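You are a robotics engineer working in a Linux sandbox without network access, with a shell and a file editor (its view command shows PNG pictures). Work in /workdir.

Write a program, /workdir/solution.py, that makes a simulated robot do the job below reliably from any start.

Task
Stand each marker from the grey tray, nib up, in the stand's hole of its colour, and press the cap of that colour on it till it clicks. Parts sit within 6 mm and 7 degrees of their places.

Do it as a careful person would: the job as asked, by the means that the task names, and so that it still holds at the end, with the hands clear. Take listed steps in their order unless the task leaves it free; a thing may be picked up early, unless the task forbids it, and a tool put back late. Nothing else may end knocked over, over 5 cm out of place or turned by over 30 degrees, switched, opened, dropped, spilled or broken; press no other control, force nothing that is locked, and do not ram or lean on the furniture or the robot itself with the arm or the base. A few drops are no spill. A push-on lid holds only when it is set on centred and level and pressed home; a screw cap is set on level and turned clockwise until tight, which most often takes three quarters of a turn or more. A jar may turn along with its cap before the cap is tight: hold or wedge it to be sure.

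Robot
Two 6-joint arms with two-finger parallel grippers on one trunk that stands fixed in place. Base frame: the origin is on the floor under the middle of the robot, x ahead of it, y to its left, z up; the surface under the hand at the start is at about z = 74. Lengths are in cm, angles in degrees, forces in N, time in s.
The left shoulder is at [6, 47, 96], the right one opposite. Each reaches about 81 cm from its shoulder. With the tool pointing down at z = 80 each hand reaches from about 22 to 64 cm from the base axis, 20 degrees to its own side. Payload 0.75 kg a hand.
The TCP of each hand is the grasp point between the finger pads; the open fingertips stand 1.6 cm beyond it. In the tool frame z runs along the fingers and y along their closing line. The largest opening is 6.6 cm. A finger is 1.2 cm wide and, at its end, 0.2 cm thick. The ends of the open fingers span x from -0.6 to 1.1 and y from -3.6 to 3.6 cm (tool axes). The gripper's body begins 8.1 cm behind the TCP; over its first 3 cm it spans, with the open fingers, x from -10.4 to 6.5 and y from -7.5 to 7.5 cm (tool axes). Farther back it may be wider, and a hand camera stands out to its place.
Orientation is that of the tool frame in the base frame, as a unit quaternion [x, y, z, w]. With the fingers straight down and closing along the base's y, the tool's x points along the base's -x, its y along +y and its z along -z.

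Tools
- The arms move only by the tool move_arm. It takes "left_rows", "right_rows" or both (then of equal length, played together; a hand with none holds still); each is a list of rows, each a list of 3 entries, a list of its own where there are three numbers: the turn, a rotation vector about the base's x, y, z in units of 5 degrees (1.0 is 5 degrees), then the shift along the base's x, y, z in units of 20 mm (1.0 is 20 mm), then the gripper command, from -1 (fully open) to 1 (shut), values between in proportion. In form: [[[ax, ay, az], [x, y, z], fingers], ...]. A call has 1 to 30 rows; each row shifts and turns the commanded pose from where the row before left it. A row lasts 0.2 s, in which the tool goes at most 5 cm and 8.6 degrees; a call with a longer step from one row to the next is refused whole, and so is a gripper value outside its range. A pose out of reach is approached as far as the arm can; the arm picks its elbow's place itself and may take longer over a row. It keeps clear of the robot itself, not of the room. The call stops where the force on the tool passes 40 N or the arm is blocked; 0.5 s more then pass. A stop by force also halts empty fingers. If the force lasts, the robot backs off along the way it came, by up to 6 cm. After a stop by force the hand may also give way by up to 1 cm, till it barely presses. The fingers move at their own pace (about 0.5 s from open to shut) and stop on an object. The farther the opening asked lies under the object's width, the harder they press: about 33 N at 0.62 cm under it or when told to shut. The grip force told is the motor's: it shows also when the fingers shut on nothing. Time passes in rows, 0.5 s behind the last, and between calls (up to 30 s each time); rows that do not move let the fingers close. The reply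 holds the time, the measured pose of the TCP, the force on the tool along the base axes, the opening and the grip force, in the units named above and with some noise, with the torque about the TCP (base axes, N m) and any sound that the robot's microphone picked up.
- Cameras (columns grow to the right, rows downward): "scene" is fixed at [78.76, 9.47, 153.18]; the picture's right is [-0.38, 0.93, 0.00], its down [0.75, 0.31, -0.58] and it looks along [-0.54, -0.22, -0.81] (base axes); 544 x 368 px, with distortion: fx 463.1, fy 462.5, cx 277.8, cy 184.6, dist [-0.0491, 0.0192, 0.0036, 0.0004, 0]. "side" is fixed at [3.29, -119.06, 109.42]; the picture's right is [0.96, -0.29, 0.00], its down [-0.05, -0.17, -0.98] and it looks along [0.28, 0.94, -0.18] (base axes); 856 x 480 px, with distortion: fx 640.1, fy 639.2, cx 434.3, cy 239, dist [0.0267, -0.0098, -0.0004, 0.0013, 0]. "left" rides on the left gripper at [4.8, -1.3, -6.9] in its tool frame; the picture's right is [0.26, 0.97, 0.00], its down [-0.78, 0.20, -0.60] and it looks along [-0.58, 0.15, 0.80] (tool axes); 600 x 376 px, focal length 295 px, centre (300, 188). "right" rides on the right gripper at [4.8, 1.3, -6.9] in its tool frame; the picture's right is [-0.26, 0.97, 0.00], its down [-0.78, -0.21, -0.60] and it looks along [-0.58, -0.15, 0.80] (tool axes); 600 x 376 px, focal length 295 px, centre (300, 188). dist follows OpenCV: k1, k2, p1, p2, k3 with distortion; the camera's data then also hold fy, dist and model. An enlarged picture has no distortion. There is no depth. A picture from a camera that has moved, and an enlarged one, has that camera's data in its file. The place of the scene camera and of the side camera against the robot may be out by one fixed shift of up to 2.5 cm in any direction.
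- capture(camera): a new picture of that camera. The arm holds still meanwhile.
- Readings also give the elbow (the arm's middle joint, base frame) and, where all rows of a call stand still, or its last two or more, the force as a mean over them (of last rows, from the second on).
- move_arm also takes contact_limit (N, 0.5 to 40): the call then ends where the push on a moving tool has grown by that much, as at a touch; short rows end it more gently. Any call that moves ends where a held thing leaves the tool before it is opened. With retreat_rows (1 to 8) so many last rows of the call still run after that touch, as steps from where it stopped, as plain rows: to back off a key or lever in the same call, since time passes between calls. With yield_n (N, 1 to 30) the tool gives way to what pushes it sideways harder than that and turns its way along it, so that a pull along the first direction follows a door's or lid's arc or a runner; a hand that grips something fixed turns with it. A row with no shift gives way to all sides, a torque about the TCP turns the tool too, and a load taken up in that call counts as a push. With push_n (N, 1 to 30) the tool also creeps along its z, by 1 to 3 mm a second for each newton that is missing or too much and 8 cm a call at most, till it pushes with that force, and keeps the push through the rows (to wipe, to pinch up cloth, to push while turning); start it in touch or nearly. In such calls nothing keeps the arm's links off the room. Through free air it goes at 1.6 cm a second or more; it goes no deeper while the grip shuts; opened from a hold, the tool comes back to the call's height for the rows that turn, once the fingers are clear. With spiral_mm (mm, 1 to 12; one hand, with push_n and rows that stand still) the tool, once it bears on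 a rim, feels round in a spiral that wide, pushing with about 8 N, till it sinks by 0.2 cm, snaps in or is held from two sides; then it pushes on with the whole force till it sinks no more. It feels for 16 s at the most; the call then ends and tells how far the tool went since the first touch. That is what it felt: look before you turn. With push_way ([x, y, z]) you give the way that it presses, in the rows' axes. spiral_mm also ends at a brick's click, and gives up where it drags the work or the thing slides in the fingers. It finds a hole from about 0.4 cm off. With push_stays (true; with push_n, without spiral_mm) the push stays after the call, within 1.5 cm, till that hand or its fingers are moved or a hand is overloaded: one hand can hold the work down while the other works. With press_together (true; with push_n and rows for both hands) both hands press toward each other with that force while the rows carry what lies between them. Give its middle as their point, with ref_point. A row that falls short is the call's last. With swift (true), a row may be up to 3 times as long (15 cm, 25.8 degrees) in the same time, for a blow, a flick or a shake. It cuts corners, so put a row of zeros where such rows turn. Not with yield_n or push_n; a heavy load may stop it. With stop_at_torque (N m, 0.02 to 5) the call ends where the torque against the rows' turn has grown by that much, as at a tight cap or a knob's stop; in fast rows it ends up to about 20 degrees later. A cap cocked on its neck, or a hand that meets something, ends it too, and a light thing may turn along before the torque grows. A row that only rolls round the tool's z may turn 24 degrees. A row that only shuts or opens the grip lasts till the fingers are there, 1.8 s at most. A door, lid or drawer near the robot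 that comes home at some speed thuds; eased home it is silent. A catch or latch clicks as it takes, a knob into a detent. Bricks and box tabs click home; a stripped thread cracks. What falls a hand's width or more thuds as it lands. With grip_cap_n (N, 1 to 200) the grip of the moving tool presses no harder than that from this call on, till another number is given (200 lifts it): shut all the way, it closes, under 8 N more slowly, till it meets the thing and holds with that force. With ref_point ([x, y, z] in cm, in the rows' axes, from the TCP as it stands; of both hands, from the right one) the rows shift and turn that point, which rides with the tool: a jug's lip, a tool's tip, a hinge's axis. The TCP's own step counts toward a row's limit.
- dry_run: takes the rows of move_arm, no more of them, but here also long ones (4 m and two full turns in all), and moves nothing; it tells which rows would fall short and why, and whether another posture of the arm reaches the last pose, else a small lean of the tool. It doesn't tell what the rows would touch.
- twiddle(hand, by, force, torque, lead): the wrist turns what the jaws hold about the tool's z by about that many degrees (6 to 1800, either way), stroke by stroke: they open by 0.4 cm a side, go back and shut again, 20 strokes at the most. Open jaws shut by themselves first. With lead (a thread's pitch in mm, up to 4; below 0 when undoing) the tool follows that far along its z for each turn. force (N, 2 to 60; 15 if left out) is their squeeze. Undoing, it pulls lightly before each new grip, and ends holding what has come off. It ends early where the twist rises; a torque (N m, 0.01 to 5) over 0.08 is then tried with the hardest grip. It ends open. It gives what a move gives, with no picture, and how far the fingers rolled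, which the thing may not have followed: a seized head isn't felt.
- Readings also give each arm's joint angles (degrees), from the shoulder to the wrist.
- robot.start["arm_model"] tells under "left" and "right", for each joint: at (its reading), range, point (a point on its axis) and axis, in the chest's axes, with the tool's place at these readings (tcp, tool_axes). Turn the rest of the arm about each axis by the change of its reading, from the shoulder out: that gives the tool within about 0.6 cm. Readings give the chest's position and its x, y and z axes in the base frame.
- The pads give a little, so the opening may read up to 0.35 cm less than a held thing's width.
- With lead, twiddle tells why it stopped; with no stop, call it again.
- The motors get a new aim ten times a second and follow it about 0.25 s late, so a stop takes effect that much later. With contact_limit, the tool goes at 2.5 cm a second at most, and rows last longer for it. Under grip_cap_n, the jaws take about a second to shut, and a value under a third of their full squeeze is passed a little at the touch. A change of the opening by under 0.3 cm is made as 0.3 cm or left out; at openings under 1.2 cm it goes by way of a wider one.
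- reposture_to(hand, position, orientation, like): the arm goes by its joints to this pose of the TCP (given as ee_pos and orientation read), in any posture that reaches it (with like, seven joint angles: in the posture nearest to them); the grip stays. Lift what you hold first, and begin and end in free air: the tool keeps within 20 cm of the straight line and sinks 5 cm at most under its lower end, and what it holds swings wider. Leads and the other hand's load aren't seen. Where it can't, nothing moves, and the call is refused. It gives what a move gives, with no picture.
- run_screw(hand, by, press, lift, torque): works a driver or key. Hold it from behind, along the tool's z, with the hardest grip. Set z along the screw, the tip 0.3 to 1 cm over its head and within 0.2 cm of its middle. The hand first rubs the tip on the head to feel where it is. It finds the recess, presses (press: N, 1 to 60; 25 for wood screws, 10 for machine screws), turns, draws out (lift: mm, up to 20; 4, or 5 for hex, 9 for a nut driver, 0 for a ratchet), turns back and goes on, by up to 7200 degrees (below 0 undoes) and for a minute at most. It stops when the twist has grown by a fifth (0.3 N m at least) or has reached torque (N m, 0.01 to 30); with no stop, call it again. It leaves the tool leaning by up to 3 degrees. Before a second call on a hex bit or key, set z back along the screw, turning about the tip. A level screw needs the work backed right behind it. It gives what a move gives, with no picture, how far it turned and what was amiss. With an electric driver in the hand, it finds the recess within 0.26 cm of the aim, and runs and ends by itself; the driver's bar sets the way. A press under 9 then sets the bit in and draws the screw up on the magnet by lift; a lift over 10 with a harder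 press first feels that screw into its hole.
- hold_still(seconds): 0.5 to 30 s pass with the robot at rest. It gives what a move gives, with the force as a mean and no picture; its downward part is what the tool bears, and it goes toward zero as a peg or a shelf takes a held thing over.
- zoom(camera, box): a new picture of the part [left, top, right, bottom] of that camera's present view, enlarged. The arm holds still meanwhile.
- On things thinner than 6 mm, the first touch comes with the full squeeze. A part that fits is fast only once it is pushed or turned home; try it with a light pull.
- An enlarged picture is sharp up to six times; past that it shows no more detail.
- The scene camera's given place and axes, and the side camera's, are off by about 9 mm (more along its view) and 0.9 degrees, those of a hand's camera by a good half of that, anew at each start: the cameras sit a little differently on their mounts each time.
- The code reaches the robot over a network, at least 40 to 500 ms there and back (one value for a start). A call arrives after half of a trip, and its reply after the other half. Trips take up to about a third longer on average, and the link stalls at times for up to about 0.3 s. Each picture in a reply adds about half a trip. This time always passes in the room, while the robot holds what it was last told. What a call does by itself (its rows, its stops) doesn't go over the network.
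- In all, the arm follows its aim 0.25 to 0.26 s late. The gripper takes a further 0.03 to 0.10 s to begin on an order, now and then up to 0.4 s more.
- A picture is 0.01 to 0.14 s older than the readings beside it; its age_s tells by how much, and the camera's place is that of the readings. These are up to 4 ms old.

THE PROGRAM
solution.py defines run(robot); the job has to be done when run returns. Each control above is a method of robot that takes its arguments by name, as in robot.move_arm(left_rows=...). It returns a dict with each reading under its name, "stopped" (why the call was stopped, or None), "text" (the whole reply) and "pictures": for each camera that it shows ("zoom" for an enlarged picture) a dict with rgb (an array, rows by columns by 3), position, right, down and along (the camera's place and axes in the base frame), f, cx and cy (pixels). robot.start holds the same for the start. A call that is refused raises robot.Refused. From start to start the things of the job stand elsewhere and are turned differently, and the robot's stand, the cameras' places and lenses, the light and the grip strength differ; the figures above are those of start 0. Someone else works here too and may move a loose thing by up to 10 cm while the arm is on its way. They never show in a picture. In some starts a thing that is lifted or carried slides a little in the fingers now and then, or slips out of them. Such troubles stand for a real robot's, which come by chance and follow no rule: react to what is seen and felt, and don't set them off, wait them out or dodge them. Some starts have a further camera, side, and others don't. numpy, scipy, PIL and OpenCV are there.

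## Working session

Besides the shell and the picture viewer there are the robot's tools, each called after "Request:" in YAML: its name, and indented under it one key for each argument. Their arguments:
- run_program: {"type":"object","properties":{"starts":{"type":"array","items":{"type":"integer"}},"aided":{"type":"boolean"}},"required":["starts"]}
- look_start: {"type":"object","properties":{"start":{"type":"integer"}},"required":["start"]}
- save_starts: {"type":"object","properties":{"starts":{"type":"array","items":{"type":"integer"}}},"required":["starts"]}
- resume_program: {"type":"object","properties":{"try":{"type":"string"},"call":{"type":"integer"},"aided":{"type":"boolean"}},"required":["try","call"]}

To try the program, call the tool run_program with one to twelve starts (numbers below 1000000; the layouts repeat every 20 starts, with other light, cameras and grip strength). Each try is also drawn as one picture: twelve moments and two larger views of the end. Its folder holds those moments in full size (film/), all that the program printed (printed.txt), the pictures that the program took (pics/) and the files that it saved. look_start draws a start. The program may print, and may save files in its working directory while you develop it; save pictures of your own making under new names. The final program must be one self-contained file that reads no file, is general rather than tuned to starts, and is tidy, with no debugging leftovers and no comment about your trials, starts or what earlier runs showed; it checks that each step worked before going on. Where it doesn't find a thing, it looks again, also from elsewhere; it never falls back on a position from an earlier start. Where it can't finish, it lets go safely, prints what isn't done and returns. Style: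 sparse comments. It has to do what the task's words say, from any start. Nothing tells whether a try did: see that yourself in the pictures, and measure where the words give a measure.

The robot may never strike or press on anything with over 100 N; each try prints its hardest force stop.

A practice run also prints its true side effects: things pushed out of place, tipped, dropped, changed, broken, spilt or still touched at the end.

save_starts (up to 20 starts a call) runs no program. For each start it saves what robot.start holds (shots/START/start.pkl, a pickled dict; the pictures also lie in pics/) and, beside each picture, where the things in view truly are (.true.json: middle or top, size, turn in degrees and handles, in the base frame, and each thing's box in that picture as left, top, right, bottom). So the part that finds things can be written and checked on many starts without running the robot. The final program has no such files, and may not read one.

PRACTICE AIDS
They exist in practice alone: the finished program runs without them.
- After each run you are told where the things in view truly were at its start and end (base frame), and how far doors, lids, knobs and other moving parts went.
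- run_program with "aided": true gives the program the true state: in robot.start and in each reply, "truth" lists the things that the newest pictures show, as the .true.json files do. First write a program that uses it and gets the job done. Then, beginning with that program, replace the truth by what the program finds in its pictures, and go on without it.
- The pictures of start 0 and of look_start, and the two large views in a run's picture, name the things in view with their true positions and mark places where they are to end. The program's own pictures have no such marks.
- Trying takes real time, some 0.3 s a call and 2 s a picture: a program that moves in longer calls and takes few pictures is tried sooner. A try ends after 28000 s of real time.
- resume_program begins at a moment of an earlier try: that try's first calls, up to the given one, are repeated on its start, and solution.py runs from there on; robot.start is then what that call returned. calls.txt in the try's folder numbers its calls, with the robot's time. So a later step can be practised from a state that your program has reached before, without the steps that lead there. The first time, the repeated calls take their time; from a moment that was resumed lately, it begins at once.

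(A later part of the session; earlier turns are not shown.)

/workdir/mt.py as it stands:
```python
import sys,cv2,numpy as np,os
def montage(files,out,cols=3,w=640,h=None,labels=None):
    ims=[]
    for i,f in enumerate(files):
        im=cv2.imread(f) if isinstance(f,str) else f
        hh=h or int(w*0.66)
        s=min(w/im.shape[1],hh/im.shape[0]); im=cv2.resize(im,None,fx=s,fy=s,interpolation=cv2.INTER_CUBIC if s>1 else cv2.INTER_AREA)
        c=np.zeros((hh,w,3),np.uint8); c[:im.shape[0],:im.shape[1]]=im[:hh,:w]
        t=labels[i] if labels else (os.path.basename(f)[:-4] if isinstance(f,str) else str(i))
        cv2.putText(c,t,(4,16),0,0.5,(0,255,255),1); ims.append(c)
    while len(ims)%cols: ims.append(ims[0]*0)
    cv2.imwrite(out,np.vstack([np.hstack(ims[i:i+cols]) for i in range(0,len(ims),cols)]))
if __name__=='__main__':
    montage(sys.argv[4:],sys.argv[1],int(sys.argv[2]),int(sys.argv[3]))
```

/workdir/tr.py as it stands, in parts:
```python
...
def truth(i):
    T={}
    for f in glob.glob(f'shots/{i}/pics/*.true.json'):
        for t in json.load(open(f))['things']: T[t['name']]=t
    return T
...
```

```bash
cd /workdir && cat src/f_job.py dev/t1.py dev/hook.py
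```

```text
# ---------------------------------------------------------------- the job

ORDER = ['red', 'blue', 'green', 'black', 'purple', 'pink', 'orange', 'yellow']
# Views for the calibration: azimuth from the shoulder's bearing, pitch, roll, distance.
CALIBRATION_VIEWS = [(0, 75, 0, 25), (45, 60, -30, 22), (-15, 50, -90, 25), (15, 40, 90, 28), (60, 30, 120, 25),
                     (15, 30, -150, 28), (-45, 60, 0, 22), (45, 40, -120, 25), (20, 60, 0, 20)]


class Job:
    def __init__(self, robot):
        self.arms = left, right = [Arm(robot, 'left'), Arm(robot, 'right')]
        left.other, right.other = right, left
        self.parts = {(kind, colour): Part(kind, colour) for colour in ORDER for kind in ('marker', 'cap')}
        self.stand = np.array([50, 0, FLOOR, 0])
        self.surveys = 0
        self.barred = {part: [] for part in self.parts.values()}

    def room(self, *without, arm=None):
        """The obstacles, without those parts and, for an arm, with the other arm."""
        without += tuple(a.held[0] for a in self.arms if a.held)
        rods = [rod_of(p, p.centre, p.axis) for p in self.parts.values() if p.centre is not None and p not in without]
        return Room(self.stand, rods + (arm_rods(arm.other) if arm else []))

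    def mouth(self, colour):
        return on_stand(self.stand, HOLES[COLOURS.index(colour)])

    def goal(self, part):
        """Where the part's middle belongs."""
        marker = self.parts['marker', part.colour]
        height = marker.length / 2 - HOLE_DEPTH
        if part.kind == 'cap':
            height += marker.bands[0][-1][0] + part.length / 2
        return self.mouth(part.colour) + height * UP

    # -------- moving

    def run(self, arm, path, **options):
        reply = arm.follow(path, **options)
        if reply['stopped']:
            raise Trouble(reply['stopped'])
        return reply

    def route(self, arm, q):
        room, start = self.room(arm=arm), arm.q

        def gap(x):
            return room.clearance(arm, x, arm.width, *(arm.held or ()))
        ends = [(arm.pose(x)[0], gap(x)) for x in (start, q)]

        def is_free(x, margin):
            p = arm.pose(x)[0]
            return gap(x) > min(margin, *(g - .15 + .1 * margin * max(0, norm(p - end) - 2) for end, g in ends))

        def lifts(x):
            p, R = arm.pose(x)
            raised = [x] + [y for h in (1, 2, 3) for y in (arm.solve(p + 5 * h * UP, R), x - rad([0, 8 * h, 0, 0, 0, 0]))]
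            return [y for y in raised if y is not None and y[1] > LOWEST[1]]
        for margin in (2, .8):
            outs, ins = ([y for y in lifts(x) if all(is_free(z, margin) for z in arm.sweep(x, y, 1.5))] for x in (start, q))
            ways = [[a, b] for a in outs for b in ins] + [[a, self.home(arm), b] for a in outs[-2:] for b in ins[-2:]]
            ways = [[(a, b) for a, b in zip([start] + way, way + [q]) if norm(a - b) > 0] for way in ways]
            for legs in sorted(ways, key=lambda legs: sum(norm(a - b) + .1 for a, b in legs)):
                if all(is_free(x, margin) for a, b in legs for x in arm.sweep(a, b, 1.5)):
                    return [x for a, b in legs for x in arm.sweep(a, b)]
        return None

    def travel(self, arm, q):
        path = self.route(arm, q)
        if path is None:
            raise Trouble('no free way for the %s arm' % arm.name)
        self.run(arm, path)

    def home(self, arm):
        return arm.solve(np.array([28, 42. * arm.side, 100]), tool_axes(0, rad(80)))

    def park(self, arm):
        if norm(arm.q - self.home(arm)) > .1:
            self.travel(arm, self.home(arm))

    def look_from(self, arm, target, poses, *without):
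        """Brings the camera to the first of these (tool axes, distance) that is free and shows the target."""
        room, scene = self.room(arm=arm), self.room(*without)
        for R, distance in poses:
            q = arm.view_pose(target, R, distance)
            if q is None or room.clearance(arm, q, arm.width) < 2.5:
                continue
            eye = arm.camera_pose(*arm.pose(q))[1]
            sight = np.linspace(target + 3 * unit(eye - target), eye, 30)
            path = self.route(arm, q) if scene.gaps(sight).min() > .7 else None
            if path:
                self.run(arm, path)
                return True
        return False

    # -------- getting to know the table

    def locate_stand(self):
        for arm in self.arms:
            self.park(arm)
        for y, arm in itertools.product((0, 14, -14), self.arms):
            target = np.array([50, y * arm.side, FLOOR + 8])
            self.park(arm.other)
            self.look_from(arm, target, [(tool_axes(heading(target - arm.shoulder), rad(65)), 30)])
            score, stand = seek_stand(arm.look(), self.stand, 28, rad(np.arange(-30, 31, 3)))
            if score > 3.5:
                self.stand = stand
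                return
        raise Trouble('the stand was not found')

    def calibrate(self):
        sightings = []
        for arm in self.arms:
            self.park(arm.other)
            count = 0
            for attempt, (azimuth, pitch, roll, distance) in enumerate(CALIBRATION_VIEWS * 2):
                again = attempt // len(CALIBRATION_VIEWS)
                if again and count >= 8:
                    break
                target = self.stand[:3] + 6 * UP
                R = tool_axes(heading(target - arm.shoulder) - arm.side * rad(azimuth), rad(pitch + 10 * again), -arm.side * rad(roll))
                if not self.look_from(arm, target, [(R, distance), (R, distance + 4)]):
                    continue
                view = arm.look()
                _, guess = seek_stand(view, self.stand, 5, self.stand[3] + rad(np.arange(-8, 9, 2)))
                sighting = guess is not None and sight_stand(view, guess)
                if sighting:
                    count += 1
                    sightings.append((view, *sighting))
                    self.stand, _ = calibrate(self.arms, self.stand, sightings)
            if count < 5:
                raise Trouble('the %s arm could not be calibrated' % arm.name)

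    def survey(self):
        """Looks the table over, each time from a little elsewhere, and finds all loose parts."""
        swing = [0, 25, -25][self.surveys % 3]
        self.surveys += 1
        views = []
        for arm in sorted(self.arms, key=lambda a: -norm(a.q - self.home(a))):
            self.park(arm.other)
            for x, y in [(-14, 6), (-2, 14), (-2, 31), (-14, 29)]:
                target = on_stand(self.stand, np.array([x, arm.side * y, 1]))
                poses = [(tool_axes(self.stand[3] - arm.side * rad(azimuth + swing), rad(pitch)), 29)
                         for pitch in (100, 88, 76, 64) for azimuth in (0, 25, 50)]
                if self.look_from(arm, target, poses, *self.parts.values()):
                    views.append(arm.look())
        room = self.room()
        for part in self.parts.values():
            if not part.placed:
                fit = find_anywhere(part, views, room, self.barred[part])
                part.centre, part.axis = (fit.centre, fit.axis) if fit else (None, None)

    # -------- picking

    def direct_pick(self, part, centre, axis):
        room = self.room(part)
        at_stand = self.room(part, *[p for p in [self.parts['marker', part.colour]]])
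        return plan_pick(room, self.arms, part, centre, axis, side_holds(part, axis),
                         lambda arm, hold: plan_place(at_stand, arm, part, hold, self.goal(part)))

    def hover(self, part, move):
        """Goes to where the hand's camera shows the part between the open fingers."""
        arm, p, R = move.arm, move.p, move.R
        self.park(arm.other)
        room, inward = self.room(arm=arm), level(heading(arm.shoulder - p))
        for offset in (-7 * R[:, 2], 7 * UP, 7 * UP + 2 * inward, 4.5 * UP, 11 * UP + 3 * inward):
            for opening in (OPEN, 4.6, move.hold.opening):
                q = arm.solve(p + offset, R)
                if q is not None and room.clearance(arm, q, opening) > .6:
                    if arm.width > opening + .2:
                        arm.grip(opening)
                    self.travel(arm, q)
                    if arm.width < opening - .2:
                        arm.grip(opening)
                    return
        raise Trouble('no room above the ' + part.name)

    def pick(self, part, planner):
        """Plans a pick, checks the part from close by and plans again until both agree, then takes it."""
        move = planner()
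        for _ in range(4):
            if move is None:
                return None
            arm, before = move.arm, (part.centre, part.axis)
            self.hover(part, move)
            view = arm.look(part.centre, part.length + 3)
            axes = [rot_z(a) @ part.axis for a in rad([0, -8, 8] if part.kind == 'cap' else [0])]
            fit = find_near(part, [view], self.room(), part.at(part.band_middle), axes, .75)
            if not fit or fit.quality < .5:
                part.centre = None
                raise Trouble('the %s is not where it was' % part.name)
            part.centre, part.axis = fit.centre, fit.axis
            move = planner()
            if move and move.arm is arm and norm(turn_of(move.R @ arm.pose()[1].T)) < rad(25):
                return self.take(part, move)
        raise Trouble('no steady view of the ' + part.name)

    def take(self, part, move):
        arm, hold, p, R = move.arm, move.hold, move.p, move.R
        tip = np.array([PAD_X, 0, TIP])
        near = p + 1.5 * unit(UP - R[:, 2])
        arm.grip(hold.opening)
        self.run(arm, arm.line(near, R, .9))
        arm.settle(near, R, tip, .13)
        self.run(arm, arm.line(p, R, .4))
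        arm.settle(p, R, tip, .12, 3)
        p0, R0 = arm.pose()
        if (p0 + R0 @ tip - p - R @ tip)[2] > .3:
            self.run(arm, arm.line(p + 4 * UP, R))
            raise Trouble('the fingers did not get round the ' + part.name)
        arm.grip(0)
        p0, R0 = arm.pose()
        width = part.length if abs(hold.axis[1]) > .5 else 2 * part.radius
        if not width - .55 < arm.width < width + .25:
            arm.grip(hold.opening)
            self.run(arm, arm.line(p + 4 * UP, R))
            raise Trouble('the fingers missed the ' + part.name)
        centre, axis = (part.centre - p0) @ R0, part.axis @ R0
        if abs(hold.axis[1]) < .5:
            axis = unit(axis * [1, 0, 1])
        arm.held = part, Hold(centre * [1, 0, 1], axis if abs(hold.axis[1]) < .5 else hold.axis, hold.opening)
        self.run(arm, arm.line(p0 + 4 * UP, R0, .8))
        return arm

    # -------- placing

    def watch(self, arm, target, *without):
        """Brings the other arm's camera to where it sees the target from the side of the holding fingers."""
        azimuth = heading(arm.pose()[1][:, 2])
        poses = [(tool_axes(azimuth + arm.side * rad(angle), rad(pitch)), distance)
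                 for distance in (27, 33) for pitch in (45, 35, 58) for angle in (70, 55, 85, 100, 42)]
        if not self.look_from(arm.other, target, poses, *without):
            raise Trouble('no view of the stand')

    def measure_hold(self, arm, views):
        part, hold = arm.held
        p, R = arm.pose()
        fit = find_held(part, hold, views, p, R)
        if fit.quality < .3:
            raise Trouble('the %s does not show in the hand' % part.name)
        arm.held = part, hold._replace(centre=(fit.centre - p) @ R, axis=fit.axis @ R)

    def aligned(self, arm, end, axis=UP):
        """The tool's pose, turned as little as can be, with the held part's lower end there."""
        part, hold = arm.held
        R = arm.pose()[1]
        R = turn(np.cross(R @ hold.axis, axis)) @ R
        R = turn(np.cross(R @ hold.axis, axis)) @ R
        return end - R @ (hold.centre - hold.axis * part.length / 2), R

    def bring(self, arm, end, step=.6, within=None):
        part, hold = arm.held
        p, R = self.aligned(arm, end)
        self.run(arm, arm.line(p, R, step))
        foot = hold.centre - hold.axis * part.length / 2
        if within:
            arm.settle(p, R, foot, within)
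        p, R = arm.pose()
        return p + R @ foot - end

    def let_go(self, arm, opening):
        arm.held = None
        arm.grip(opening)
        p, R = arm.pose()
        back = -level(heading(R[:, 2]))
        self.run(arm, arm.line(p + 4 * back + 3 * UP, R, .8))

    def stand_marker(self, marker):
        arm = self.pick(marker, lambda: self.direct_pick(marker, marker.centre, marker.axis))
        if not arm:
            raise Trouble('no way to take the ' + marker.name)
        mouth, hold = self.mouth(marker.colour), arm.held[1]
        move = plan_place(self.room(), arm, marker, hold, self.goal(marker))
        depth = mouth[2] - (move.p + move.R @ hold.centre)[2] + marker.length / 2
        self.travel(arm, arm.solve(move.p + (depth + 1.5) * UP, move.R))
        self.watch(arm, mouth + 6 * UP)
        for _ in range(3):
            self.measure_hold(arm, [arm.other.look(mouth + 7 * UP, 19), arm.look()])
            p0 = arm.pose()[0]
            self.bring(arm, mouth + .5 * UP, within=.1)
            if norm((arm.pose()[0] - p0)[:2]) < .5:
                break
        if self.bring(arm, mouth - 1.2 * UP, .35)[2] > .6:
            raise Trouble('the %s does not go in' % marker.name)
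        self.bring(arm, mouth - (depth - .2) * UP)
        self.let_go(arm, 2 * marker.radius + 1)
        fit = find_standing(marker, [arm.other.look(mouth + 5 * UP, 14), arm.look()], mouth, marker.bands[::2])
        marker.centre, marker.axis, marker.placed = fit.centre, fit.axis, True

    def cap_marker(self, cap):
        marker = self.parts['marker', cap.colour]
        arm = self.pick(cap, lambda: self.direct_pick(cap, cap.centre, cap.axis))
        if not arm:
            raise Trouble('no way to take the ' + cap.name)
        mouth, goal = self.mouth(cap.colour), self.goal(cap)
        move = plan_place(self.room(marker), arm, cap, arm.held[1], goal)
        self.travel(arm, arm.solve(move.p + 4 * UP, move.R))
        self.watch(arm, marker.at(marker.length / 2), marker)
        for _ in range(3):
            views = [a.look(marker.at(marker.length / 2), span) for a, span in ((arm.other, 10), (arm, 9))]
            self.measure_hold(arm, views)
            fit = find_standing(marker, views, mouth, marker.bands[::2])
            marker.centre, marker.axis = fit.centre, fit.axis
            p0 = arm.pose()[0]
            self.bring(arm, marker.at(marker.length / 2) + .4 * UP, within=.09)
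            if norm((arm.pose()[0] - p0)[:2]) < .4:
                break
        self.press(arm, marker, cap)
        self.let_go(arm, 2 * cap.radius + 1)
        cap.centre, cap.axis, cap.placed = goal, UP, True
def press(self, arm, marker, cap):
    seat = marker.at(marker.bands[0][-1][0])
    hold = arm.held[1]; foot = hold.centre - hold.axis * cap.length / 2
    for h in (1.2, .6, 0.):
        note('bring', h, self.bring(arm, seat + h * UP, .3), arm.force); 
    p, R = self.aligned(arm, seat); q = arm.solve(p, R)
    J = arm.jacobian(q, foot); aim0 = arm.aim.copy()
    for F in (4, 8, 12, 16, 20, 25, 30, 0):
        dq = COMPLIANCE * (J[:3].T @ (-F * UP)) / 100
        a0 = arm.aim; a1 = aim0 + dq; sag = SAG * arm.load(q)
        rep = arm.send([a0 + sag + (a1 - a0) * t for t in (0, .33, .66, 1, 1, 1)]); arm.aim = a1
        p0, R0 = arm.pose()
        note('F', F, 'foot', p0 + R0 @ foot - seat, 'rot', deg(turn_of(R0 @ R.T)), 'force', arm.force, 'dev', deg(a1 - arm.reading), 'tau', arm.jacobian(arm.q).T @ np.r_[arm.force / 100, rep[arm.name + '_torque']], arm.width)
        if F in (4, 16, 30): arm.other.look(seat, 7)
        if rep['stopped']: arm.aim = arm.reading; break
    note(rep['text'])
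Job.press = press
def run(robot):
    job = Job(Proxy(robot))
    try:
        job.locate_stand(); job.calibrate(); job.survey()
        for c in ('red', 'black'):
            job.stand_marker(job.parts['marker', c]); job.cap_marker(job.parts['cap', c])
    except Exception:
        traceback.print_exc(file=OUT); print(traceback.format_exc()[-400:])
    pickle.dump(LOG, open('log.pkl', 'wb')); OUT.close()


# ================= development hooks
import pickle, time, traceback
np.set_printoptions(precision=2, suppress=True, linewidth=190)
LOG = []; OUT = open('log.txt', 'w'); STATE = dict(n=0, t=0, truth={}, k=0)
def note(*a):
    print(f"[{STATE['n']} {STATE['t']:.0f}s]", *a, file=OUT, flush=True)
class Proxy:
    def __init__(s, r): s.r = r; s.start = r.start; s.Refused = r.Refused; s.take(r.start)
    def take(s, rep):
        for t in rep.get('truth') or []: STATE['truth'][t['name']] = t
    def __getattr__(s, name):
        def call(**k):
            rep = getattr(s.r, name)(**k); STATE['n'] += 1; STATE['t'] = rep.get('time', STATE['t']); s.take(rep)
            extra = {x: rep[x] for x in rep if name != 'zoom' and x not in ('pictures', 'text', 'truth', 'stopped', 'time') and not x.startswith(('left', 'right', 'chest', 'taken'))}
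            if rep.get('stopped') or extra: note(name, rep.get('stopped'), extra)
            if name == 'move_arm': LOG.append(dict(n=STATE['n'], call=k, rep={x: rep[x] for x in rep if x not in ('pictures', 'truth')}))
            return rep
        return call
def true_pose(part):
    for n, t in STATE['truth'].items():
        w = n.split()
        if w[0] == part.colour and w[-1] == part.kind: return t
def overlay(tag, part, fit, views, bands=None):
    ims = []
    for v in views[:3]:
        im = np.clip(v.rgb[..., ::-1] * 200, 0, 255).astype(np.uint8).copy()
        e = cv2.morphologyEx(v.free, cv2.MORPH_GRADIENT, np.ones((2, 2), np.uint8)); im[e > 0] = (0, 160, 255)
        if fit:
            s, o, n = part.outline(fit.centre, fit.axis, v, bands or part.bands, .15)
            for u in np.clip(v.project(fit.centre + s * fit.axis + o), -999, 999): cv2.circle(im, (int(u[0] * 8), int(u[1] * 8)), 7, (255, 255, 0), -1, cv2.LINE_AA, 3)
        ims.append(im)
    STATE['k'] += 1
    cv2.imwrite(f"o{STATE['n']:04d}_{tag}_{part.colour}_{part.kind}.jpg", np.hstack(ims))
def report(tag, part, fit):
    t = true_pose(part)
    if not fit: return note(tag, part.name, 'NONE', t and t['centre'])
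    s = f"q {fit.quality:.2f} c {fit.centre} yaw {deg(heading(fit.axis)):.0f} tilt {deg(np.arccos(np.clip(fit.axis[2], -1, 1))):.1f}"
    if t: s += f" | err {fit.centre - t['centre']} tyaw {t['yaw']} ttilt {t.get('tilt')}"
    note(tag, part.name, s)
def keep(tag, part, views, *args):
    pickle.dump((tag, part.kind, part.colour, [{k: (np.clip(x * 150, 0, 255).astype(np.uint8) if k == 'rgb' else x) for k, x in v.__dict__.items() if k not in ('arm', 'paints')} for v in views], args, true_pose(part)), open(f"v{STATE['n']:04d}_{tag}_{part.colour}_{part.kind}.pkl", 'wb'))
_any, _near, _held, _standing, _cal = find_anywhere, find_near, find_held, find_standing, calibrate
def find_anywhere(part, views, room, *a):
    if STATE.get('sv') != STATE['n']:
        STATE['sv'] = STATE['n']
        if KEEP: pickle.dump(([{k: (np.clip(x * 150, 0, 255).astype(np.uint8) if k == 'rgb' else x) for k, x in v.__dict__.items() if k not in ('arm', 'paints')} for v in views], room.stand, dict(STATE['truth'])), open(f"s{STATE['n']:04d}.pkl", 'wb'))
    STATE['quiet'] = True; f = _any(part, views, room, *a); STATE['quiet'] = False; report('survey', part, f); return f
def find_near(part, views, *a):
    f = _near(part, views, *a)
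    if not STATE.get('quiet'): report('near', part, f); overlay('near', part, f, views)
    return f
def find_held(part, hold, views, p, R):
    f = _held(part, hold, views, p, R); report('held', part, f); note('   slid', (f.centre - p) @ R - hold.centre, deg(np.cross(hold.axis, f.axis @ R))); overlay('held', part, f, views)
    if KEEP: keep('held', part, views, tuple(hold), p, R)
    return f
def find_standing(part, views, mouth, *a):
    f = _standing(part, views, mouth, *a); report('standing', part, f); note('   foot', f.centre - f.axis * part.length / 2 - mouth); overlay('stand', part, f, views, part.bands[::2])
    if KEEP: keep('standing', part, views, mouth)
    return f
def calibrate(arms, stand, sightings):
    r = _cal(arms, stand, sightings); STATE['cal'] = (len(sightings), r[0], round(r[1], 2), [(deg(a.offset), deg(a.mount[:3]), a.mount[3:]) for a in arms]); return r
_settle = Arm.settle
def settle(s, p, R, point=np.zeros(3), *a, **k):
    n = STATE['n']; r = _settle(s, p, R, point, *a, **k); p0, R0 = s.pose()
    note('settle', STATE['n'] - n, p0 + R0 @ point - p - R @ point, round(deg(norm(turn_of(R @ R0.T))), 2)); return r
Arm.settle = settle
def traced(name, show=lambda *a: ''):
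    f = getattr(Job, name)
    def g(s, *a, **k):
        note('>', name, show(s, *a))
        try: return f(s, *a, **k)
        except Trouble as e: note('!', name, e); raise
    setattr(Job, name, g)
def about(m):
    h = m.hold
    return f"{m.arm.name} cost {m.cost:.1f} open {h.opening:.2f} c {h.centre} " + ('end' if abs(h.axis[1]) > .5 else f"tilt {deg(np.arcsin(-h.axis[2])):.0f}{' flip' if h.axis[0] > 0 else ''}") + f" q {deg(m.arm.solve(m.p, m.R)).round()}"
traced('take', lambda s, part, m: part.name + ' ' + about(m))
traced('let_go', lambda s, arm, *a: f"{arm.width} {arm.pose()[0]} {deg(arm.q).round()}")
traced('survey', lambda s, *a: STATE.get('cal') if not s.surveys else '')
KEEP = True
```

```bash
cd /workdir && cat runs/008_start0/log.txt | cut -c1-260 | tail -n 100; ls runs/008_start0 runs/008_start0/pics | head -120
```

```text
[119 284s] move_arm None {'stops so far': '1, the hardest at 49 N'}
[120 287s] move_arm None {'stops so far': '1, the hardest at 49 N'}
[121 291s] move_arm None {'stops so far': '1, the hardest at 49 N'}
[122 296s] move_arm None {'stops so far': '1, the hardest at 49 N'}
[123 301s] move_arm None {'stops so far': '1, the hardest at 49 N'}
[124 302s] move_arm None {'stops so far': '1, the hardest at 49 N'}
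[125 302s] near black marker q 0.84 c [41.54 12.   75.28] yaw -0 tilt 89.6 | err [0.04 0.   0.08] tyaw -90.0 ttilt 90
[125 302s] > take black marker left cost 0.5 open 2.68 c [1.12 0.   1.09] tilt 10 q [-41.  51.  68.  -7.  69. -38.]
[126 303s] move_arm None {'stops so far': '1, the hardest at 49 N'}
[127 306s] move_arm None {'stops so far': '1, the hardest at 49 N'}
[127 306s] settle 0 [0.01 0.05 0.04] 0.17
[128 308s] move_arm None {'stops so far': '1, the hardest at 49 N'}
[128 308s] settle 0 [-0.05  0.   -0.08] 0.31
[129 309s] move_arm None {'stops so far': '1, the hardest at 49 N'}
[130 311s] move_arm None {'stops so far': '1, the hardest at 49 N'}
[131 316s] move_arm None {'stops so far': '1, the hardest at 49 N'}
[132 320s] move_arm None {'stops so far': '1, the hardest at 49 N'}
[133 324s] move_arm None {'stops so far': '1, the hardest at 49 N'}
[135 324s] held black marker q 0.72 c [51.88  0.58 87.91] yaw 177 tilt 0.4 | err [-0.02 -0.02  0.11] tyaw -116.0 ttilt 0
[135 324s]    slid [-0.11  0.03 -0.1 ] [-0.01 -0.32  0.04]
[136 326s] move_arm None {'stops so far': '1, the hardest at 49 N'}
[136 326s] settle 0 [0.08 0.04 0.02] 0.14
[137 328s] move_arm None {'stops so far': '1, the hardest at 49 N'}
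[138 331s] move_arm None {'stops so far': '1, the hardest at 49 N'}
[138 331s] > let_go 1.48 [51.32  1.04 83.77] [ -54.   51.   89.  139.   45. -155.]
[139 332s] move_arm None {'stops so far': '1, the hardest at 49 N'}
[140 334s] move_arm None {'stops so far': '1, the hardest at 49 N'}
[142 334s] standing black marker q 0.83 c [51.89  0.68 82.52] yaw 169 tilt 0.4 | err [-0.11 -0.12  0.12] tyaw -116.0 ttilt 0
[142 334s]    foot [-0.06 -0.01 -3.83]
[143 339s] move_arm None {'stops so far': '1, the hardest at 49 N'}
[144 344s] move_arm None {'stops so far': '1, the hardest at 49 N'}
[145 348s] move_arm None {'stops so far': '1, the hardest at 49 N'}
[146 352s] move_arm None {'stops so far': '1, the hardest at 49 N'}
[147 353s] move_arm None {'stops so far': '1, the hardest at 49 N'}
[148 353s] near black cap q 0.86 c [ 51.21 -25.7   75.32] yaw -107 tilt 90.3 | err [-0.09 -0.1   0.12] tyaw -107.0 ttilt 91
[148 353s] > take black cap right cost 0.1 open 2.68 c [0.4  0.   1.04] tilt 20 q [ 18.  39.  95.  28.  38. 104.]
[149 355s] move_arm None {'stops so far': '1, the hardest at 49 N'}
[150 357s] move_arm None {'stops so far': '1, the hardest at 49 N'}
[150 357s] settle 0 [ 0.03  0.01 -0.02] 0.17
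[151 359s] move_arm None {'stops so far': '1, the hardest at 49 N'}
[151 359s] settle 0 [ 0.06 -0.08  0.04] 0.26
[152 360s] move_arm None {'stops so far': '1, the hardest at 49 N'}
[153 363s] move_arm None {'stops so far': '1, the hardest at 49 N'}
[154 367s] move_arm None {'stops so far': '1, the hardest at 49 N'}
[155 371s] move_arm None {'stops so far': '1, the hardest at 49 N'}
[156 376s] move_arm None {'stops so far': '1, the hardest at 49 N'}
[158 376s] held black cap q 0.81 c [51.95  0.88 91.63] yaw 64 tilt 1.1 | err [ 0.05 -0.02  0.13] tyaw -165.0 ttilt 1
[158 376s]    slid [-0.12 -0.04  0.01] [ 0.22  0.85 -0.61]
[158 376s] standing black marker q 0.70 c [51.96  0.77 82.52] yaw -106 tilt 0.5 | err [-0.04 -0.03  0.12] tyaw -116.0 ttilt 0
[158 376s]    foot [-0.02  0.14 -3.83]
[159 378s] move_arm None {'stops so far': '1, the hardest at 49 N'}
[159 378s] settle 0 [-0.07  0.   -0.03] 0.35
[160 380s] move_arm None {'stops so far': '1, the hardest at 49 N'}
[160 380s] bring 1.2 [-0.04 -0.03 -0.01] [ 1.6  0.5 -0.7]
[161 382s] move_arm None {'stops so far': '1, the hardest at 49 N'}
[161 382s] bring 0.6 [ 0.06 -0.07  0.  ] [-1.4 -1.4 -0.3]
[162 384s] move_arm None {'stops so far': '1, the hardest at 49 N'}
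[162 384s] bring 0.0 [ 0.1  -0.    0.15] [ 0.4  0.5 -1.6]
[163 385s] move_arm None {'stops so far': '1, the hardest at 49 N'}
[163 385s] F 4 foot [ 0.02 -0.03  0.09] rot [ 1.15  0.98 -0.52] force [3.4 5.6 2.6] dev [ 0.1   0.87  0.46  1.08 -0.12 -0.18] tau [ 0.76 -2.31 -2.71 -0.92 -0.02 -0.08] 1.44
[165 387s] move_arm None {'heard': 'snap', 'stops so far': '1, the hardest at 49 N'}
[165 387s] F 8 foot [ 0.18 -0.47 -0.01] rot [ 1.95  2.09 -1.77] force [3.3 3.9 9.1] dev [ 0.42  1.67  0.84  1.75 -0.73  0.06] tau [ 0.1  -6.39 -4.88 -1.66  0.9  -0.2 ] 1.44
[166 389s] move_arm None {'stops so far': '1, the hardest at 49 N'}
[166 389s] F 12 foot [ 0.13 -0.62 -0.03] rot [ 3.1   3.67 -2.8 ] force [-0.5 -3.9 16.7] dev [ 0.55  2.62  1.4   1.68 -0.96  0.65] tau [ -1.41 -10.58  -5.7   -1.94   2.25  -0.26] 1.44
[167 390s] move_arm None {'stops so far': '1, the hardest at 49 N'}
[167 390s] F 16 foot [ 0.09 -0.71 -0.07] rot [ 4.3   4.91 -3.55] force [-0.7 -3.7 23. ] dev [ 0.69  3.45  1.85  2.52 -1.19  0.53] tau [ -1.15 -14.56  -8.08  -2.63   2.56  -0.29] 1.44
[169 392s] move_arm None {'stops so far': '1, the hardest at 49 N'}
[169 392s] F 20 foot [-0.09 -0.72 -0.42] rot [ 5.14  6.35 -3.99] force [ 1.8  2.9 30.5] dev [ 0.74  4.06  2.25  3.33 -1.22  0.65] tau [  0.41 -19.78 -12.55  -3.88   2.44  -0.36] 1.48
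[170 393s] move_arm None {'stops so far': '1, the hardest at 49 N'}
[170 393s] F 25 foot [-0.42 -0.75 -1.08] rot [ 6.57  8.83 -4.86] force [ 4.2  2.9 32.3] dev [ 0.84  4.79  2.73  3.55 -1.05  0.79] tau [ -0.74 -21.17 -13.69  -3.99   2.47  -0.18] 1.51
[171 395s] move_arm None {'stops so far': '1, the hardest at 49 N'}
[171 395s] F 30 foot [-0.45 -0.76 -1.13] rot [ 6.6   9.55 -4.86] force [ 5.7  4.  38. ] dev [ 0.97  5.62  3.35  5.45 -1.4   1.77] tau [ -0.71 -24.85 -16.23  -5.31   2.78  -0.76] 1.51
[173 397s] move_arm None {'stops so far': '1, the hardest at 49 N'}
[173 397s] F 0 foot [-0.13 -0.1  -0.14] rot [-0.11  0.69 -0.13] force [-4.6 -6.4  1.2] dev [-0.06  0.19 -0.21 -1.19  0.32  0.7 ] tau [-0.59  0.07  1.66  0.71  0.39  0.1 ] 1.48
[173 397s] time: 396.6
left_ee_pos: [42.02, 13.26, 98.64]
left_orientation: [0.392, 0.836, -0.194, 0.331]
left_contact_force: [0.9, -0.1, -1.0]
left_mean force: [-0.02, -0.85, -1.02]
left_torque: [-0.01, -0.03, 0.03]
left_gripper_width: 2.59
left_grip_force: 0.0
left_joint angles: [38.3, 4.8, 0.0, 110.1, 30.3, 24.4, -35.1]
left_elbow: [12.59, 41.81, 125.39]
right_ee_pos: [50.07, 1.64, 88.23]
right_orientation: [-0.117, 0.804, 0.093, 0.575]
right_contact_force: [-4.6, -6.4, 1.2]
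right_mean force: [-3.49, -5.5, 1.06]
right_torque: [0.03, 0.45, 0.1]
right_gripper_width: 1.48
right_grip_force: 32.7
right_joint angles: [58.8, 46.7, 0.0, 79.1, -103.8, 40.1, 124.5]
right_elbow: [19.41, -24.8, 112.2]
right joints allow a turn about the tool's z of: [50.0, -300.0]
chest position: [0.02, 0.01, 95.99]
chest axes: [[1.0, 0.0, 0.0], [0.0, 1.0, 0.0], [0.0, 0.0, 1.0]]
stops so far: 1, the hardest at 49 N
[173 397s] > let_go 1.48 [50.92  0.45 88.06] [  58.   46.   79. -101.   41.  123.]
[174 398s] move_arm None {'stops so far': '1, the hardest at 49 N'}
[175 400s] move_arm None {'stops so far': '1, the hardest at 49 N'}
runs/008_start0:
calls.txt
film
film.png
log.pkl
log.txt
o0066_near_red_marker.jpg
o0076_held_red_marker.jpg
o0087_stand_red_marker.jpg
o0091_near_red_cap.jpg
o0102_held_red_cap.jpg
o0102_stand_red_marker.jpg
o0125_near_black_marker.jpg
o0135_held_black_marker.jpg
o0142_stand_black_marker.jpg
o0148_near_black_cap.jpg
o0158_held_black_cap.jpg
o0158_stand_black_marker.jpg
pics
printed.txt
s0064.pkl
solution.py
v0076_held_red_marker.pkl
v0087_standing_red_marker.pkl
v0102_held_red_cap.pkl
v0102_standing_red_marker.pkl
v0135_held_black_marker.pkl
v0142_standing_black_marker.pkl
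v0158_held_black_cap.pkl
v0158_standing_black_marker.pkl

runs/008_start0/pics:
000_left.json
000_left.png
000_right.json
000_right.png
000_scene.json
000_scene.png
000_side.json
000_side.png
005_left.json
005_left.png
008_left.json
008_left.png
010_left.json
010_left.png
014_left.json
014_left.png
018_left.json
018_left.png
021_left.json
021_left.png
025_left.json
025_left.png
029_left.json
029_left.png
034_left.json
034_left.png
038_right.json
038_right.png
041_right.json
041_right.png
044_right.json
044_right.png
048_right.json
048_right.png
050_right.json
050_right.png
053_right.json
053_right.png
057_right.json
057_right.png
061_right.json
061_right.png
065_right.json
065_right.png
067_right.json
067_right.png
070_right.json
070_right.png
072_right.json
072_right.png
074_right.json
074_right.png
078_left.json
078_left.png
081_left.json
081_left.png
083_left.json
083_left.png
085_left.json
085_left.png
088_zoom.json
088_zoom.png
098_zoom.json
098_zoom.png
099_left.json
099_left.png
111_zoom.json
111_zoom.png
112_left.json
112_left.png
117_zoom.json
117_zoom.png
128_zoom.json
128_zoom.png
129_zoom.json
129_zoom.png
138_zoom.json
138_zoom.png
143_zoom.json
143_zoom.png
147_zoom.json
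147_zoom.png
155_zoom.json
155_zoom.png
165_zoom.json
165_zoom.png
166_left.json
166_left.png
```

```bash
cd /workdir && sed -n 1,75p runs/008_start0/log.txt | grep -v "move_arm None {'stops so far" | cut -c1-260; cat runs/008_start0/printed.txt | head; sed -n 95,120p runs/008_start0/calls.txt | cut -c1-200
```

```text
[47 142s] > survey (17, array([49.68, -6.52, 74.5 , -0.  ]), np.float64(0.43), [(array([-0.81, -0.13,  0.09,  1.95, -0.68,  1.96]), array([ 0.49, -0.04,  0.11]), array([-0.31, -0.51,  0.64])), (array([-0.99, -0.18,  0.03,  2.42,  0.46, -1.6 ]), array([-0.71, -
[64 173s] survey red marker q 0.86 c [41.56 21.03 75.29] yaw -0 tilt 90.2 | err [0.06 0.03 0.09] tyaw -90.0 ttilt 90
[64 173s] survey red cap q 0.86 c [ 40.54 -10.52  75.24] yaw 140 tilt 89.2 | err [ 0.04 -0.02  0.04] tyaw 140.0 ttilt 91
[64 173s] survey blue marker q 0.79 c [ 41.35 -34.05  75.3 ] yaw -0 tilt 90.5 | err [-0.15 -0.05  0.1 ] tyaw -90.0 ttilt 90
[64 173s] survey blue cap q 0.89 c [ 31.97 -10.7   74.81] yaw 111 tilt 89.0 | err [-0.03  0.    0.01] tyaw 111.0 ttilt 91
[64 173s] survey green marker q 0.61 c [ 41.37 -25.02  75.27] yaw -0 tilt 90.5 | err [-0.13 -0.02  0.07] tyaw -90.0 ttilt 90
[64 173s] survey green cap q 0.68 c [51.37  6.87 75.22] yaw -87 tilt 89.3 | err [ 0.17 -0.03  0.02] tyaw 95.0 ttilt 91
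[64 173s] survey black marker q 0.78 c [41.54 11.99 75.3 ] yaw 0 tilt 90.2 | err [ 0.04 -0.01  0.1 ] tyaw -90.0 ttilt 90
[64 173s] survey black cap q 0.73 c [ 51.36 -25.66  75.18] yaw -106 tilt 90.5 | err [ 0.06 -0.06 -0.02] tyaw -107.0 ttilt 91
[64 173s] survey purple marker q 0.66 c [42.28 16.51 75.15] yaw -0 tilt 90.3 | err [0.08 0.01 0.05] tyaw -90.0 ttilt 90
[64 173s] survey purple cap q 0.70 c [36.7  -7.32 75.14] yaw -37 tilt 91.1 | err [ 0.1  -0.02  0.04] tyaw 140.0 ttilt 91
[64 173s] survey pink marker q 0.69 c [ 42.16 -20.49  75.17] yaw -0 tilt 90.4 | err [-0.04  0.01  0.07] tyaw -90.0 ttilt 90
[64 173s] survey pink cap q 0.89 c [ 39.74 -39.39  74.84] yaw -2 tilt 90.7 | err [-0.06 -0.09  0.14] tyaw -6.0 ttilt 91
[64 173s] survey orange marker q 0.67 c [ 42.09 -29.52  75.18] yaw -0 tilt 90.7 | err [-0.11 -0.02  0.08] tyaw -90.0 ttilt 90
[64 173s] survey orange cap q 0.89 c [42.85 -6.1  75.18] yaw 129 tilt 88.7 | err [0.05 0.   0.08] tyaw 124.0 ttilt 91
[64 173s] survey yellow marker q 0.72 c [42.26  7.49 75.17] yaw 0 tilt 90.0 | err [ 0.06 -0.01  0.07] tyaw -90.0 ttilt 90
[64 173s] survey yellow cap q 0.80 c [32.6  -7.27 74.87] yaw 86 tilt 90.1 | err [0.   0.03 0.17] tyaw 83.0 ttilt 91
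[66 181s] near red marker q 0.86 c [41.53 20.99 75.34] yaw -0 tilt 89.6 | err [ 0.03 -0.01  0.14] tyaw -90.0 ttilt 90
[66 181s] > take red marker left cost 0.8 open 2.68 c [1.09 0.   1.29] tilt 20 q [-31.  47.  77. -10.  73. -26.]
[68 185s] settle 0 [0.01 0.01 0.08] 0.27
[69 187s] settle 0 [-0.06  0.02  0.05] 0.2
[76 203s] held red marker q 0.80 c [51.86 -9.09 88.1 ] yaw -143 tilt 0.2 | err [-0.14 -0.09  0.2 ] tyaw -114.0 ttilt 1
[76 203s]    slid [-0.16 -0.   -0.12] [-0.04 -0.06  0.11]
[81 211s] settle 4 [ 0.   -0.07 -0.02] 0.47
[83 215s] > let_go 1.48 [51.25 -8.47 83.82] [ -59.   61.   58.   98.   32. -113.]
[87 219s] standing red marker q 0.80 c [51.89 -8.95 82.54] yaw 152 tilt 0.2 | err [-0.11 -0.05  0.14] tyaw -114.0 ttilt 0
[87 219s]    foot [-0.07 -0.04 -3.81]
[91 233s] near red cap q 0.90 c [ 40.42 -10.43  75.21] yaw 140 tilt 90.7 | err [-0.08  0.07  0.01] tyaw 140.0 ttilt 91
[91 233s] > take red cap right cost 2.7 open 2.68 c [-0.5   0.    0.88] tilt 0 q [ 46.  45.  79.  -1.  56. -93.]
[93 237s] settle 0 [-0.   -0.05  0.02] 0.3
[95 241s] settle 1 [-0.03 -0.08 -0.04] 0.3
[102 262s] held red cap q 0.88 c [51.85 -8.91 91.64] yaw -8 tilt 1.3 | err [-0.05 -0.01  0.24] tyaw -170.0 ttilt 1
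[102 262s]    slid [-0.18 -0.   -0.06] [0.   1.23 0.38]
[102 262s] standing red marker q 0.74 c [51.95 -8.85 82.52] yaw -33 tilt 0.8 | err [-0.05  0.05  0.12] tyaw -114.0 ttilt 0
[102 262s]    foot [-0.08  0.11 -3.83]
[105 267s] settle 2 [ 0.05  0.04 -0.03] 0.21
[106 269s] bring 1.2 [ 0.01 -0.01  0.03] [ 0.6  0.3 -1.5]
[107 271s] bring 0.6 [ 0.07 -0.07  0.06] [ 0.5  0.6 -1.6]
[108 273s] bring 0.0 [-0.    0.05  0.26] [ 1.2  2.8 -0.9]
[109 274s] move_arm None {'heard': 'snap'}
[109 274s] F 4 foot [-0.   -0.15  0.11] rot [ 0.95  0.55 -0.69] force [-0.6 -1.7  5.7] dev [-0.07  0.77  0.32  0.96 -0.8  -0.36] tau [-0.5  -3.32 -1.54 -0.45  1.44  0.02] 1.48
[111 276s] F 8 foot [ 0.04 -0.35  0.1 ] rot [ 1.98  1.61 -1.52] force [-1.3 -3.4 13.6] dev [-0.08  1.71  0.69  1.62 -1.22 -0.53] tau [-0.93 -7.68 -3.52 -1.05  2.99  0.01] 1.48
[112 277s] F 12 foot [ 0.   -0.42  0.07] rot [ 2.82  2.54 -2.23] force [-2.7 -4.7 22. ] dev [-0.24  2.51  1.18  2.32 -1.78 -0.5 ] tau [ -0.95 -12.22  -5.56  -1.74   4.51  -0.02] 1.48
[113 279s] F 16 foot [-0.15 -0.42 -0.28] rot [ 3.23  3.81 -2.71] force [-0.3 -1.  26.9] dev [-0.47  3.12  1.58  3.05 -2.09 -0.29] tau [ -0.12 -15.35  -8.07  -2.96   5.    -0.11] 1.48
[115 281s] F 20 foot [-0.17 -0.5  -0.31] rot [ 3.98  4.82 -3.17] force [ 1.2  3.2 30.9] dev [-0.51  4.05  1.87  4.04 -2.44 -0.32] tau [  1.22 -18.12 -10.47  -4.16   5.36  -0.1 ] 1.48
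[116 282s] F 25 foot [-0.18 -0.57 -0.36] rot [ 4.78  5.92 -3.88] force [ 2.3  0.7 39.3] dev [-0.58  5.03  2.45  5.19 -3.09 -0.12] tau [ -0.08 -22.54 -12.49  -4.83   6.7   -0.18] 1.48
[117 283s] move_arm stopped in row 2 (right hand): the force on the tool passed its limit at 49 N (the readings are from after the stop); the commanded pose is now the measured one {'stops so far': '1, the hardest at 49 N', 'stopped in row 2 (right hand)': 'th
[117 283s] F 30 foot [-0.19 -0.53 -0.23] rot [ 4.76  5.85 -3.95] force [-0.9 -0.5  0.8] dev [-0.65  5.76  2.93  7.7  -4.55  0.12] tau [ 0.21 -0.27  0.08 -0.01  0.   -0.03] 1.48
[118 283s] time: 283.0
left_ee_pos: [44.34, 5.17, 98.64]
left_orientation: [0.469, 0.794, -0.225, 0.315]
left_contact_force: [0.1, -0.2, -0.6]
left_torque: [0.08, 0.05, -0.03]
left_gripper_width: 2.59
left_grip_force: 0.0
left_joint angles: [41.5, 18.5, 0.0, 90.8, 33.6, 32.5, -42.1]
left_elbow: [17.4, 37.01, 122.6]
right_ee_pos: [50.43, -8.03, 86.83]
right_orientation: [0.009, 0.728, 0.054, 0.683]
right_contact_force: [-0.9, -0.5, 0.8]
right_torque: [-0.02, 0.14, 0.1]
right_gripper_width: 1.48
right_grip_force: 32.9
right_joint angles: [56.9, 48.1, 0.0, 93.5, -118.4, 65.1, 152.1]
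right_elbow: [20.39, -25.0, 111.61]
right joints allow a turn about the tool's z of: [20.0, -320.0]
chest position: [-0.0, 0.02, 96.01]
chest axes: [[1.0, 0.0, 0.0], [0.0, 1.0, 0.0], [0.0, 0.0, 1.0]]
stops so far: 1, the hardest at 49 N
stopped in row 2 (right hand): the force on the tool passed its limit at 49 N (the readings are from after the stop); the commanded pose is now the measured one
[118 283s] > let_go 1.48 [51.12 -9.51 86.7 ] [  56.   48.   94. -116.   66.  150.]
95 240.7 s move_arm
96 241.9 s move_arm
97 244.2 s move_arm
98 250.8 s move_arm
99 256.9 s move_arm
100 262.0 s move_arm
101 262.1 s zoom
102 262.1 s zoom
103 264.1 s move_arm
104 265.4 s move_arm
105 266.8 s move_arm
106 269.1 s move_arm
107 270.9 s move_arm
108 272.6 s move_arm
109 274.2 s move_arm
110 274.2 s zoom
111 275.9 s move_arm
112 277.4 s move_arm
113 279.0 s move_arm
114 279.0 s zoom
115 280.6 s move_arm
116 282.2 s move_arm
117 283.0 s move_arm
118 283.1 s zoom
119 284.2 s move_arm
120 286.8 s move_arm
```

View /workdir/runs/008_start0/film.png

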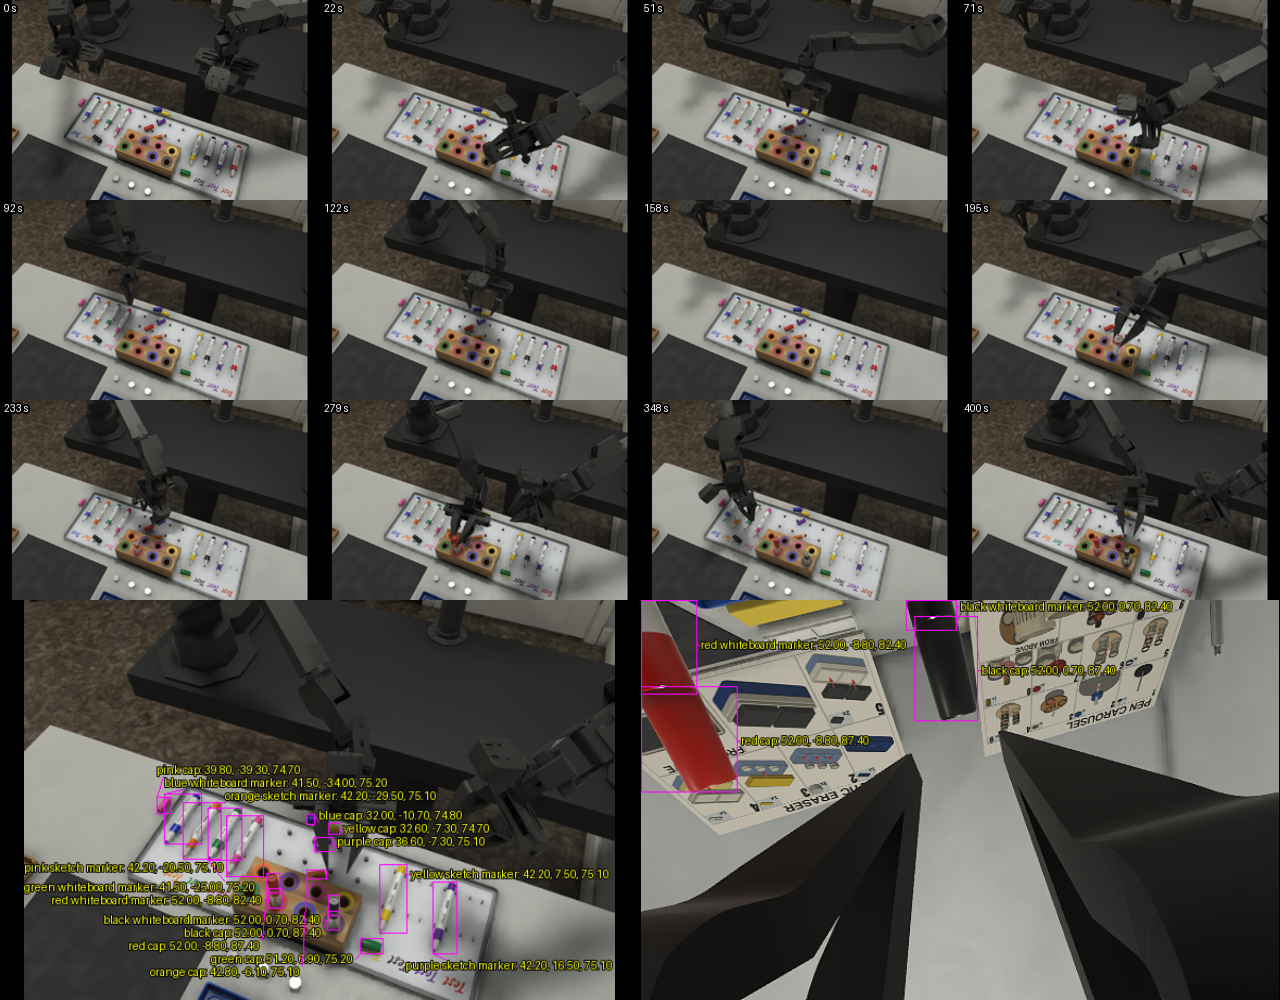

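```bash
cd /workdir && cat tr.py dev/pl1.py dev/ld.py; python3 -c "
from tr import truth
t=truth(0)
import json
for x in (t.values() if isinstance(t,dict) else t):
    if 'marker' not in x['name'] and 'cap' not in x['name']: print({k:v for k,v in x.items() if k!='box'})
"
```

```text
import json,glob
def truth(i):
    T={}
    for f in glob.glob(f'shots/{i}/pics/*.true.json'):
        for t in json.load(open(f))['things']: T[t['name']]=t
    return T
if __name__=='__main__':
  names=set()
  for i in range(20):
    T=truth(i); names|=set(T)
    print(i,' '.join(f"{n.split()[0][:3]}:{t['centre'][0]:.0f},{t['centre'][1]:.0f},{t['centre'][2]:.1f},{t['yaw']:.0f}" for n,t in sorted(T.items()) if 'cap' in n))
    print('    ',' '.join(f"{n.split()[0][:3]}:{t['centre'][0]:.1f},{t['centre'][1]:.1f},{t['yaw']:.0f}" for n,t in sorted(T.items()) if 'cap' not in n and n.split()[0] in ('blue','pink','yellow','red')))
  print(names)
import sys,time; sys.path.insert(0,'.')
exec(''.join(open(f'src/{f}.py').read() for f in('a_kin','b_see','c_parts','d_plan')))
from tr import truth
np.set_printoptions(precision=1,suppress=True,linewidth=190)
def mkarm(n):
    a=Arm.__new__(Arm); a.name=n; a.side=1 if n=='left' else -1; a.shoulder=np.array([6.,47.*a.side,96.]); a.offset=np.zeros(6); return a
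arms=[mkarm('left'),mkarm('right')]
def layout(i):
    T=truth(i); b,r=[np.array(T[n]['centre']) for n in('blue whiteboard marker','red whiteboard marker')]
    yaw=heading(r-b)-np.pi/2; c=(b+r)/2+8.1*level(yaw); stand=np.r_[c[:2],74.38,yaw]; P={}
    for n,t in T.items():
        w=n.split(); p=Part(w[-1],w[0]); p.centre=np.array(t['centre']); p.axis=level(rad(t['yaw']+(90 if w[-1]=='marker' else 0))) if t['tilt']>45 else UP.copy(); P[p.kind,p.colour]=p
    return stand,P
def describe(m):
    h=m.hold
    return f"{m.arm.name[0]}{m.cost:.1f}/"+('end' if abs(h.axis[1])>.5 else f"{deg(np.arcsin(-h.axis[2])):.0f}{'f' if h.axis[0]>0 else ''}")
if __name__=='__main__':
  for i in range(20):
    stand,P=layout(i); t0=time.time(); out=[]
    for c in ['red','blue','green','black','purple','pink','orange','yellow']:
        for k in('marker','cap'):
            if (k,c) not in P: out.append('?'); continue
            p=P[k,c]; mk=P['marker',c]
            goal=on_stand(stand,HOLES[COLOURS.index(c)])+UP*(p.length/2-HOLE_DEPTH) if k=='marker' else mk.at(mk.bands[0][1][0]+p.length/2)
            room=Room(stand,[rod_of(o,o.centre,o.axis) for o in P.values() if o is not p])
            room2=Room(stand,[rod_of(o,o.centre,o.axis) for o in P.values() if o.colour!=c or (o.kind=='cap' and k=='marker')])
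            m=plan_pick(room,arms,p,p.centre,p.axis,list(side_holds(p,p.axis)),lambda a,h:plan_place(room2,a,p,h,goal))
            if m: out.append((c[:3]+' ' if k=='marker' else '')+describe(m))
            else:
                m=plan_pick(room,arms,p,p.centre,p.axis,list(side_holds(p,p.axis))+list(end_holds(p)),lambda a,h:Move(0,0,0,0,0),-.2)
                out.append('STAGE('+(describe(m) if m else 'NONE')+')')
            p.centre,p.axis=goal,UP
    print(i,stand[:2],round(time.time()-t0),' '.join(out),flush=True)
import sys,pickle,glob,time; sys.path.insert(0,'.')
exec(''.join(open(f).read() for f in sorted(glob.glob('src/[a-z]_*.py'))))
from mt import montage
np.set_printoptions(precision=2,suppress=True,linewidth=190)
def mk(d):
    v=View.__new__(View); v.__dict__.update(d); v.rgb=d['rgb'].astype(np.float32)/150; v.paints={}; return v
def bgr(v,g=200): return np.clip(v.rgb[...,::-1]*g,0,255).astype(np.uint8).copy()
def draw(v,part,f,bands=None):
    im=bgr(v); e=cv2.morphologyEx(v.free,cv2.MORPH_GRADIENT,np.ones((2,2),np.uint8)); im[e>0]=(0,160,255)
    if f:
        s,o,n=part.outline(f.centre,f.axis,v,bands or part.bands,.15)
        for u in np.clip(v.project(f.centre+s*f.axis+o),-999,999): cv2.circle(im,(int(u[0]*8),int(u[1]*8)),6,(255,255,0),-1,cv2.LINE_AA,3)
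    return im
```

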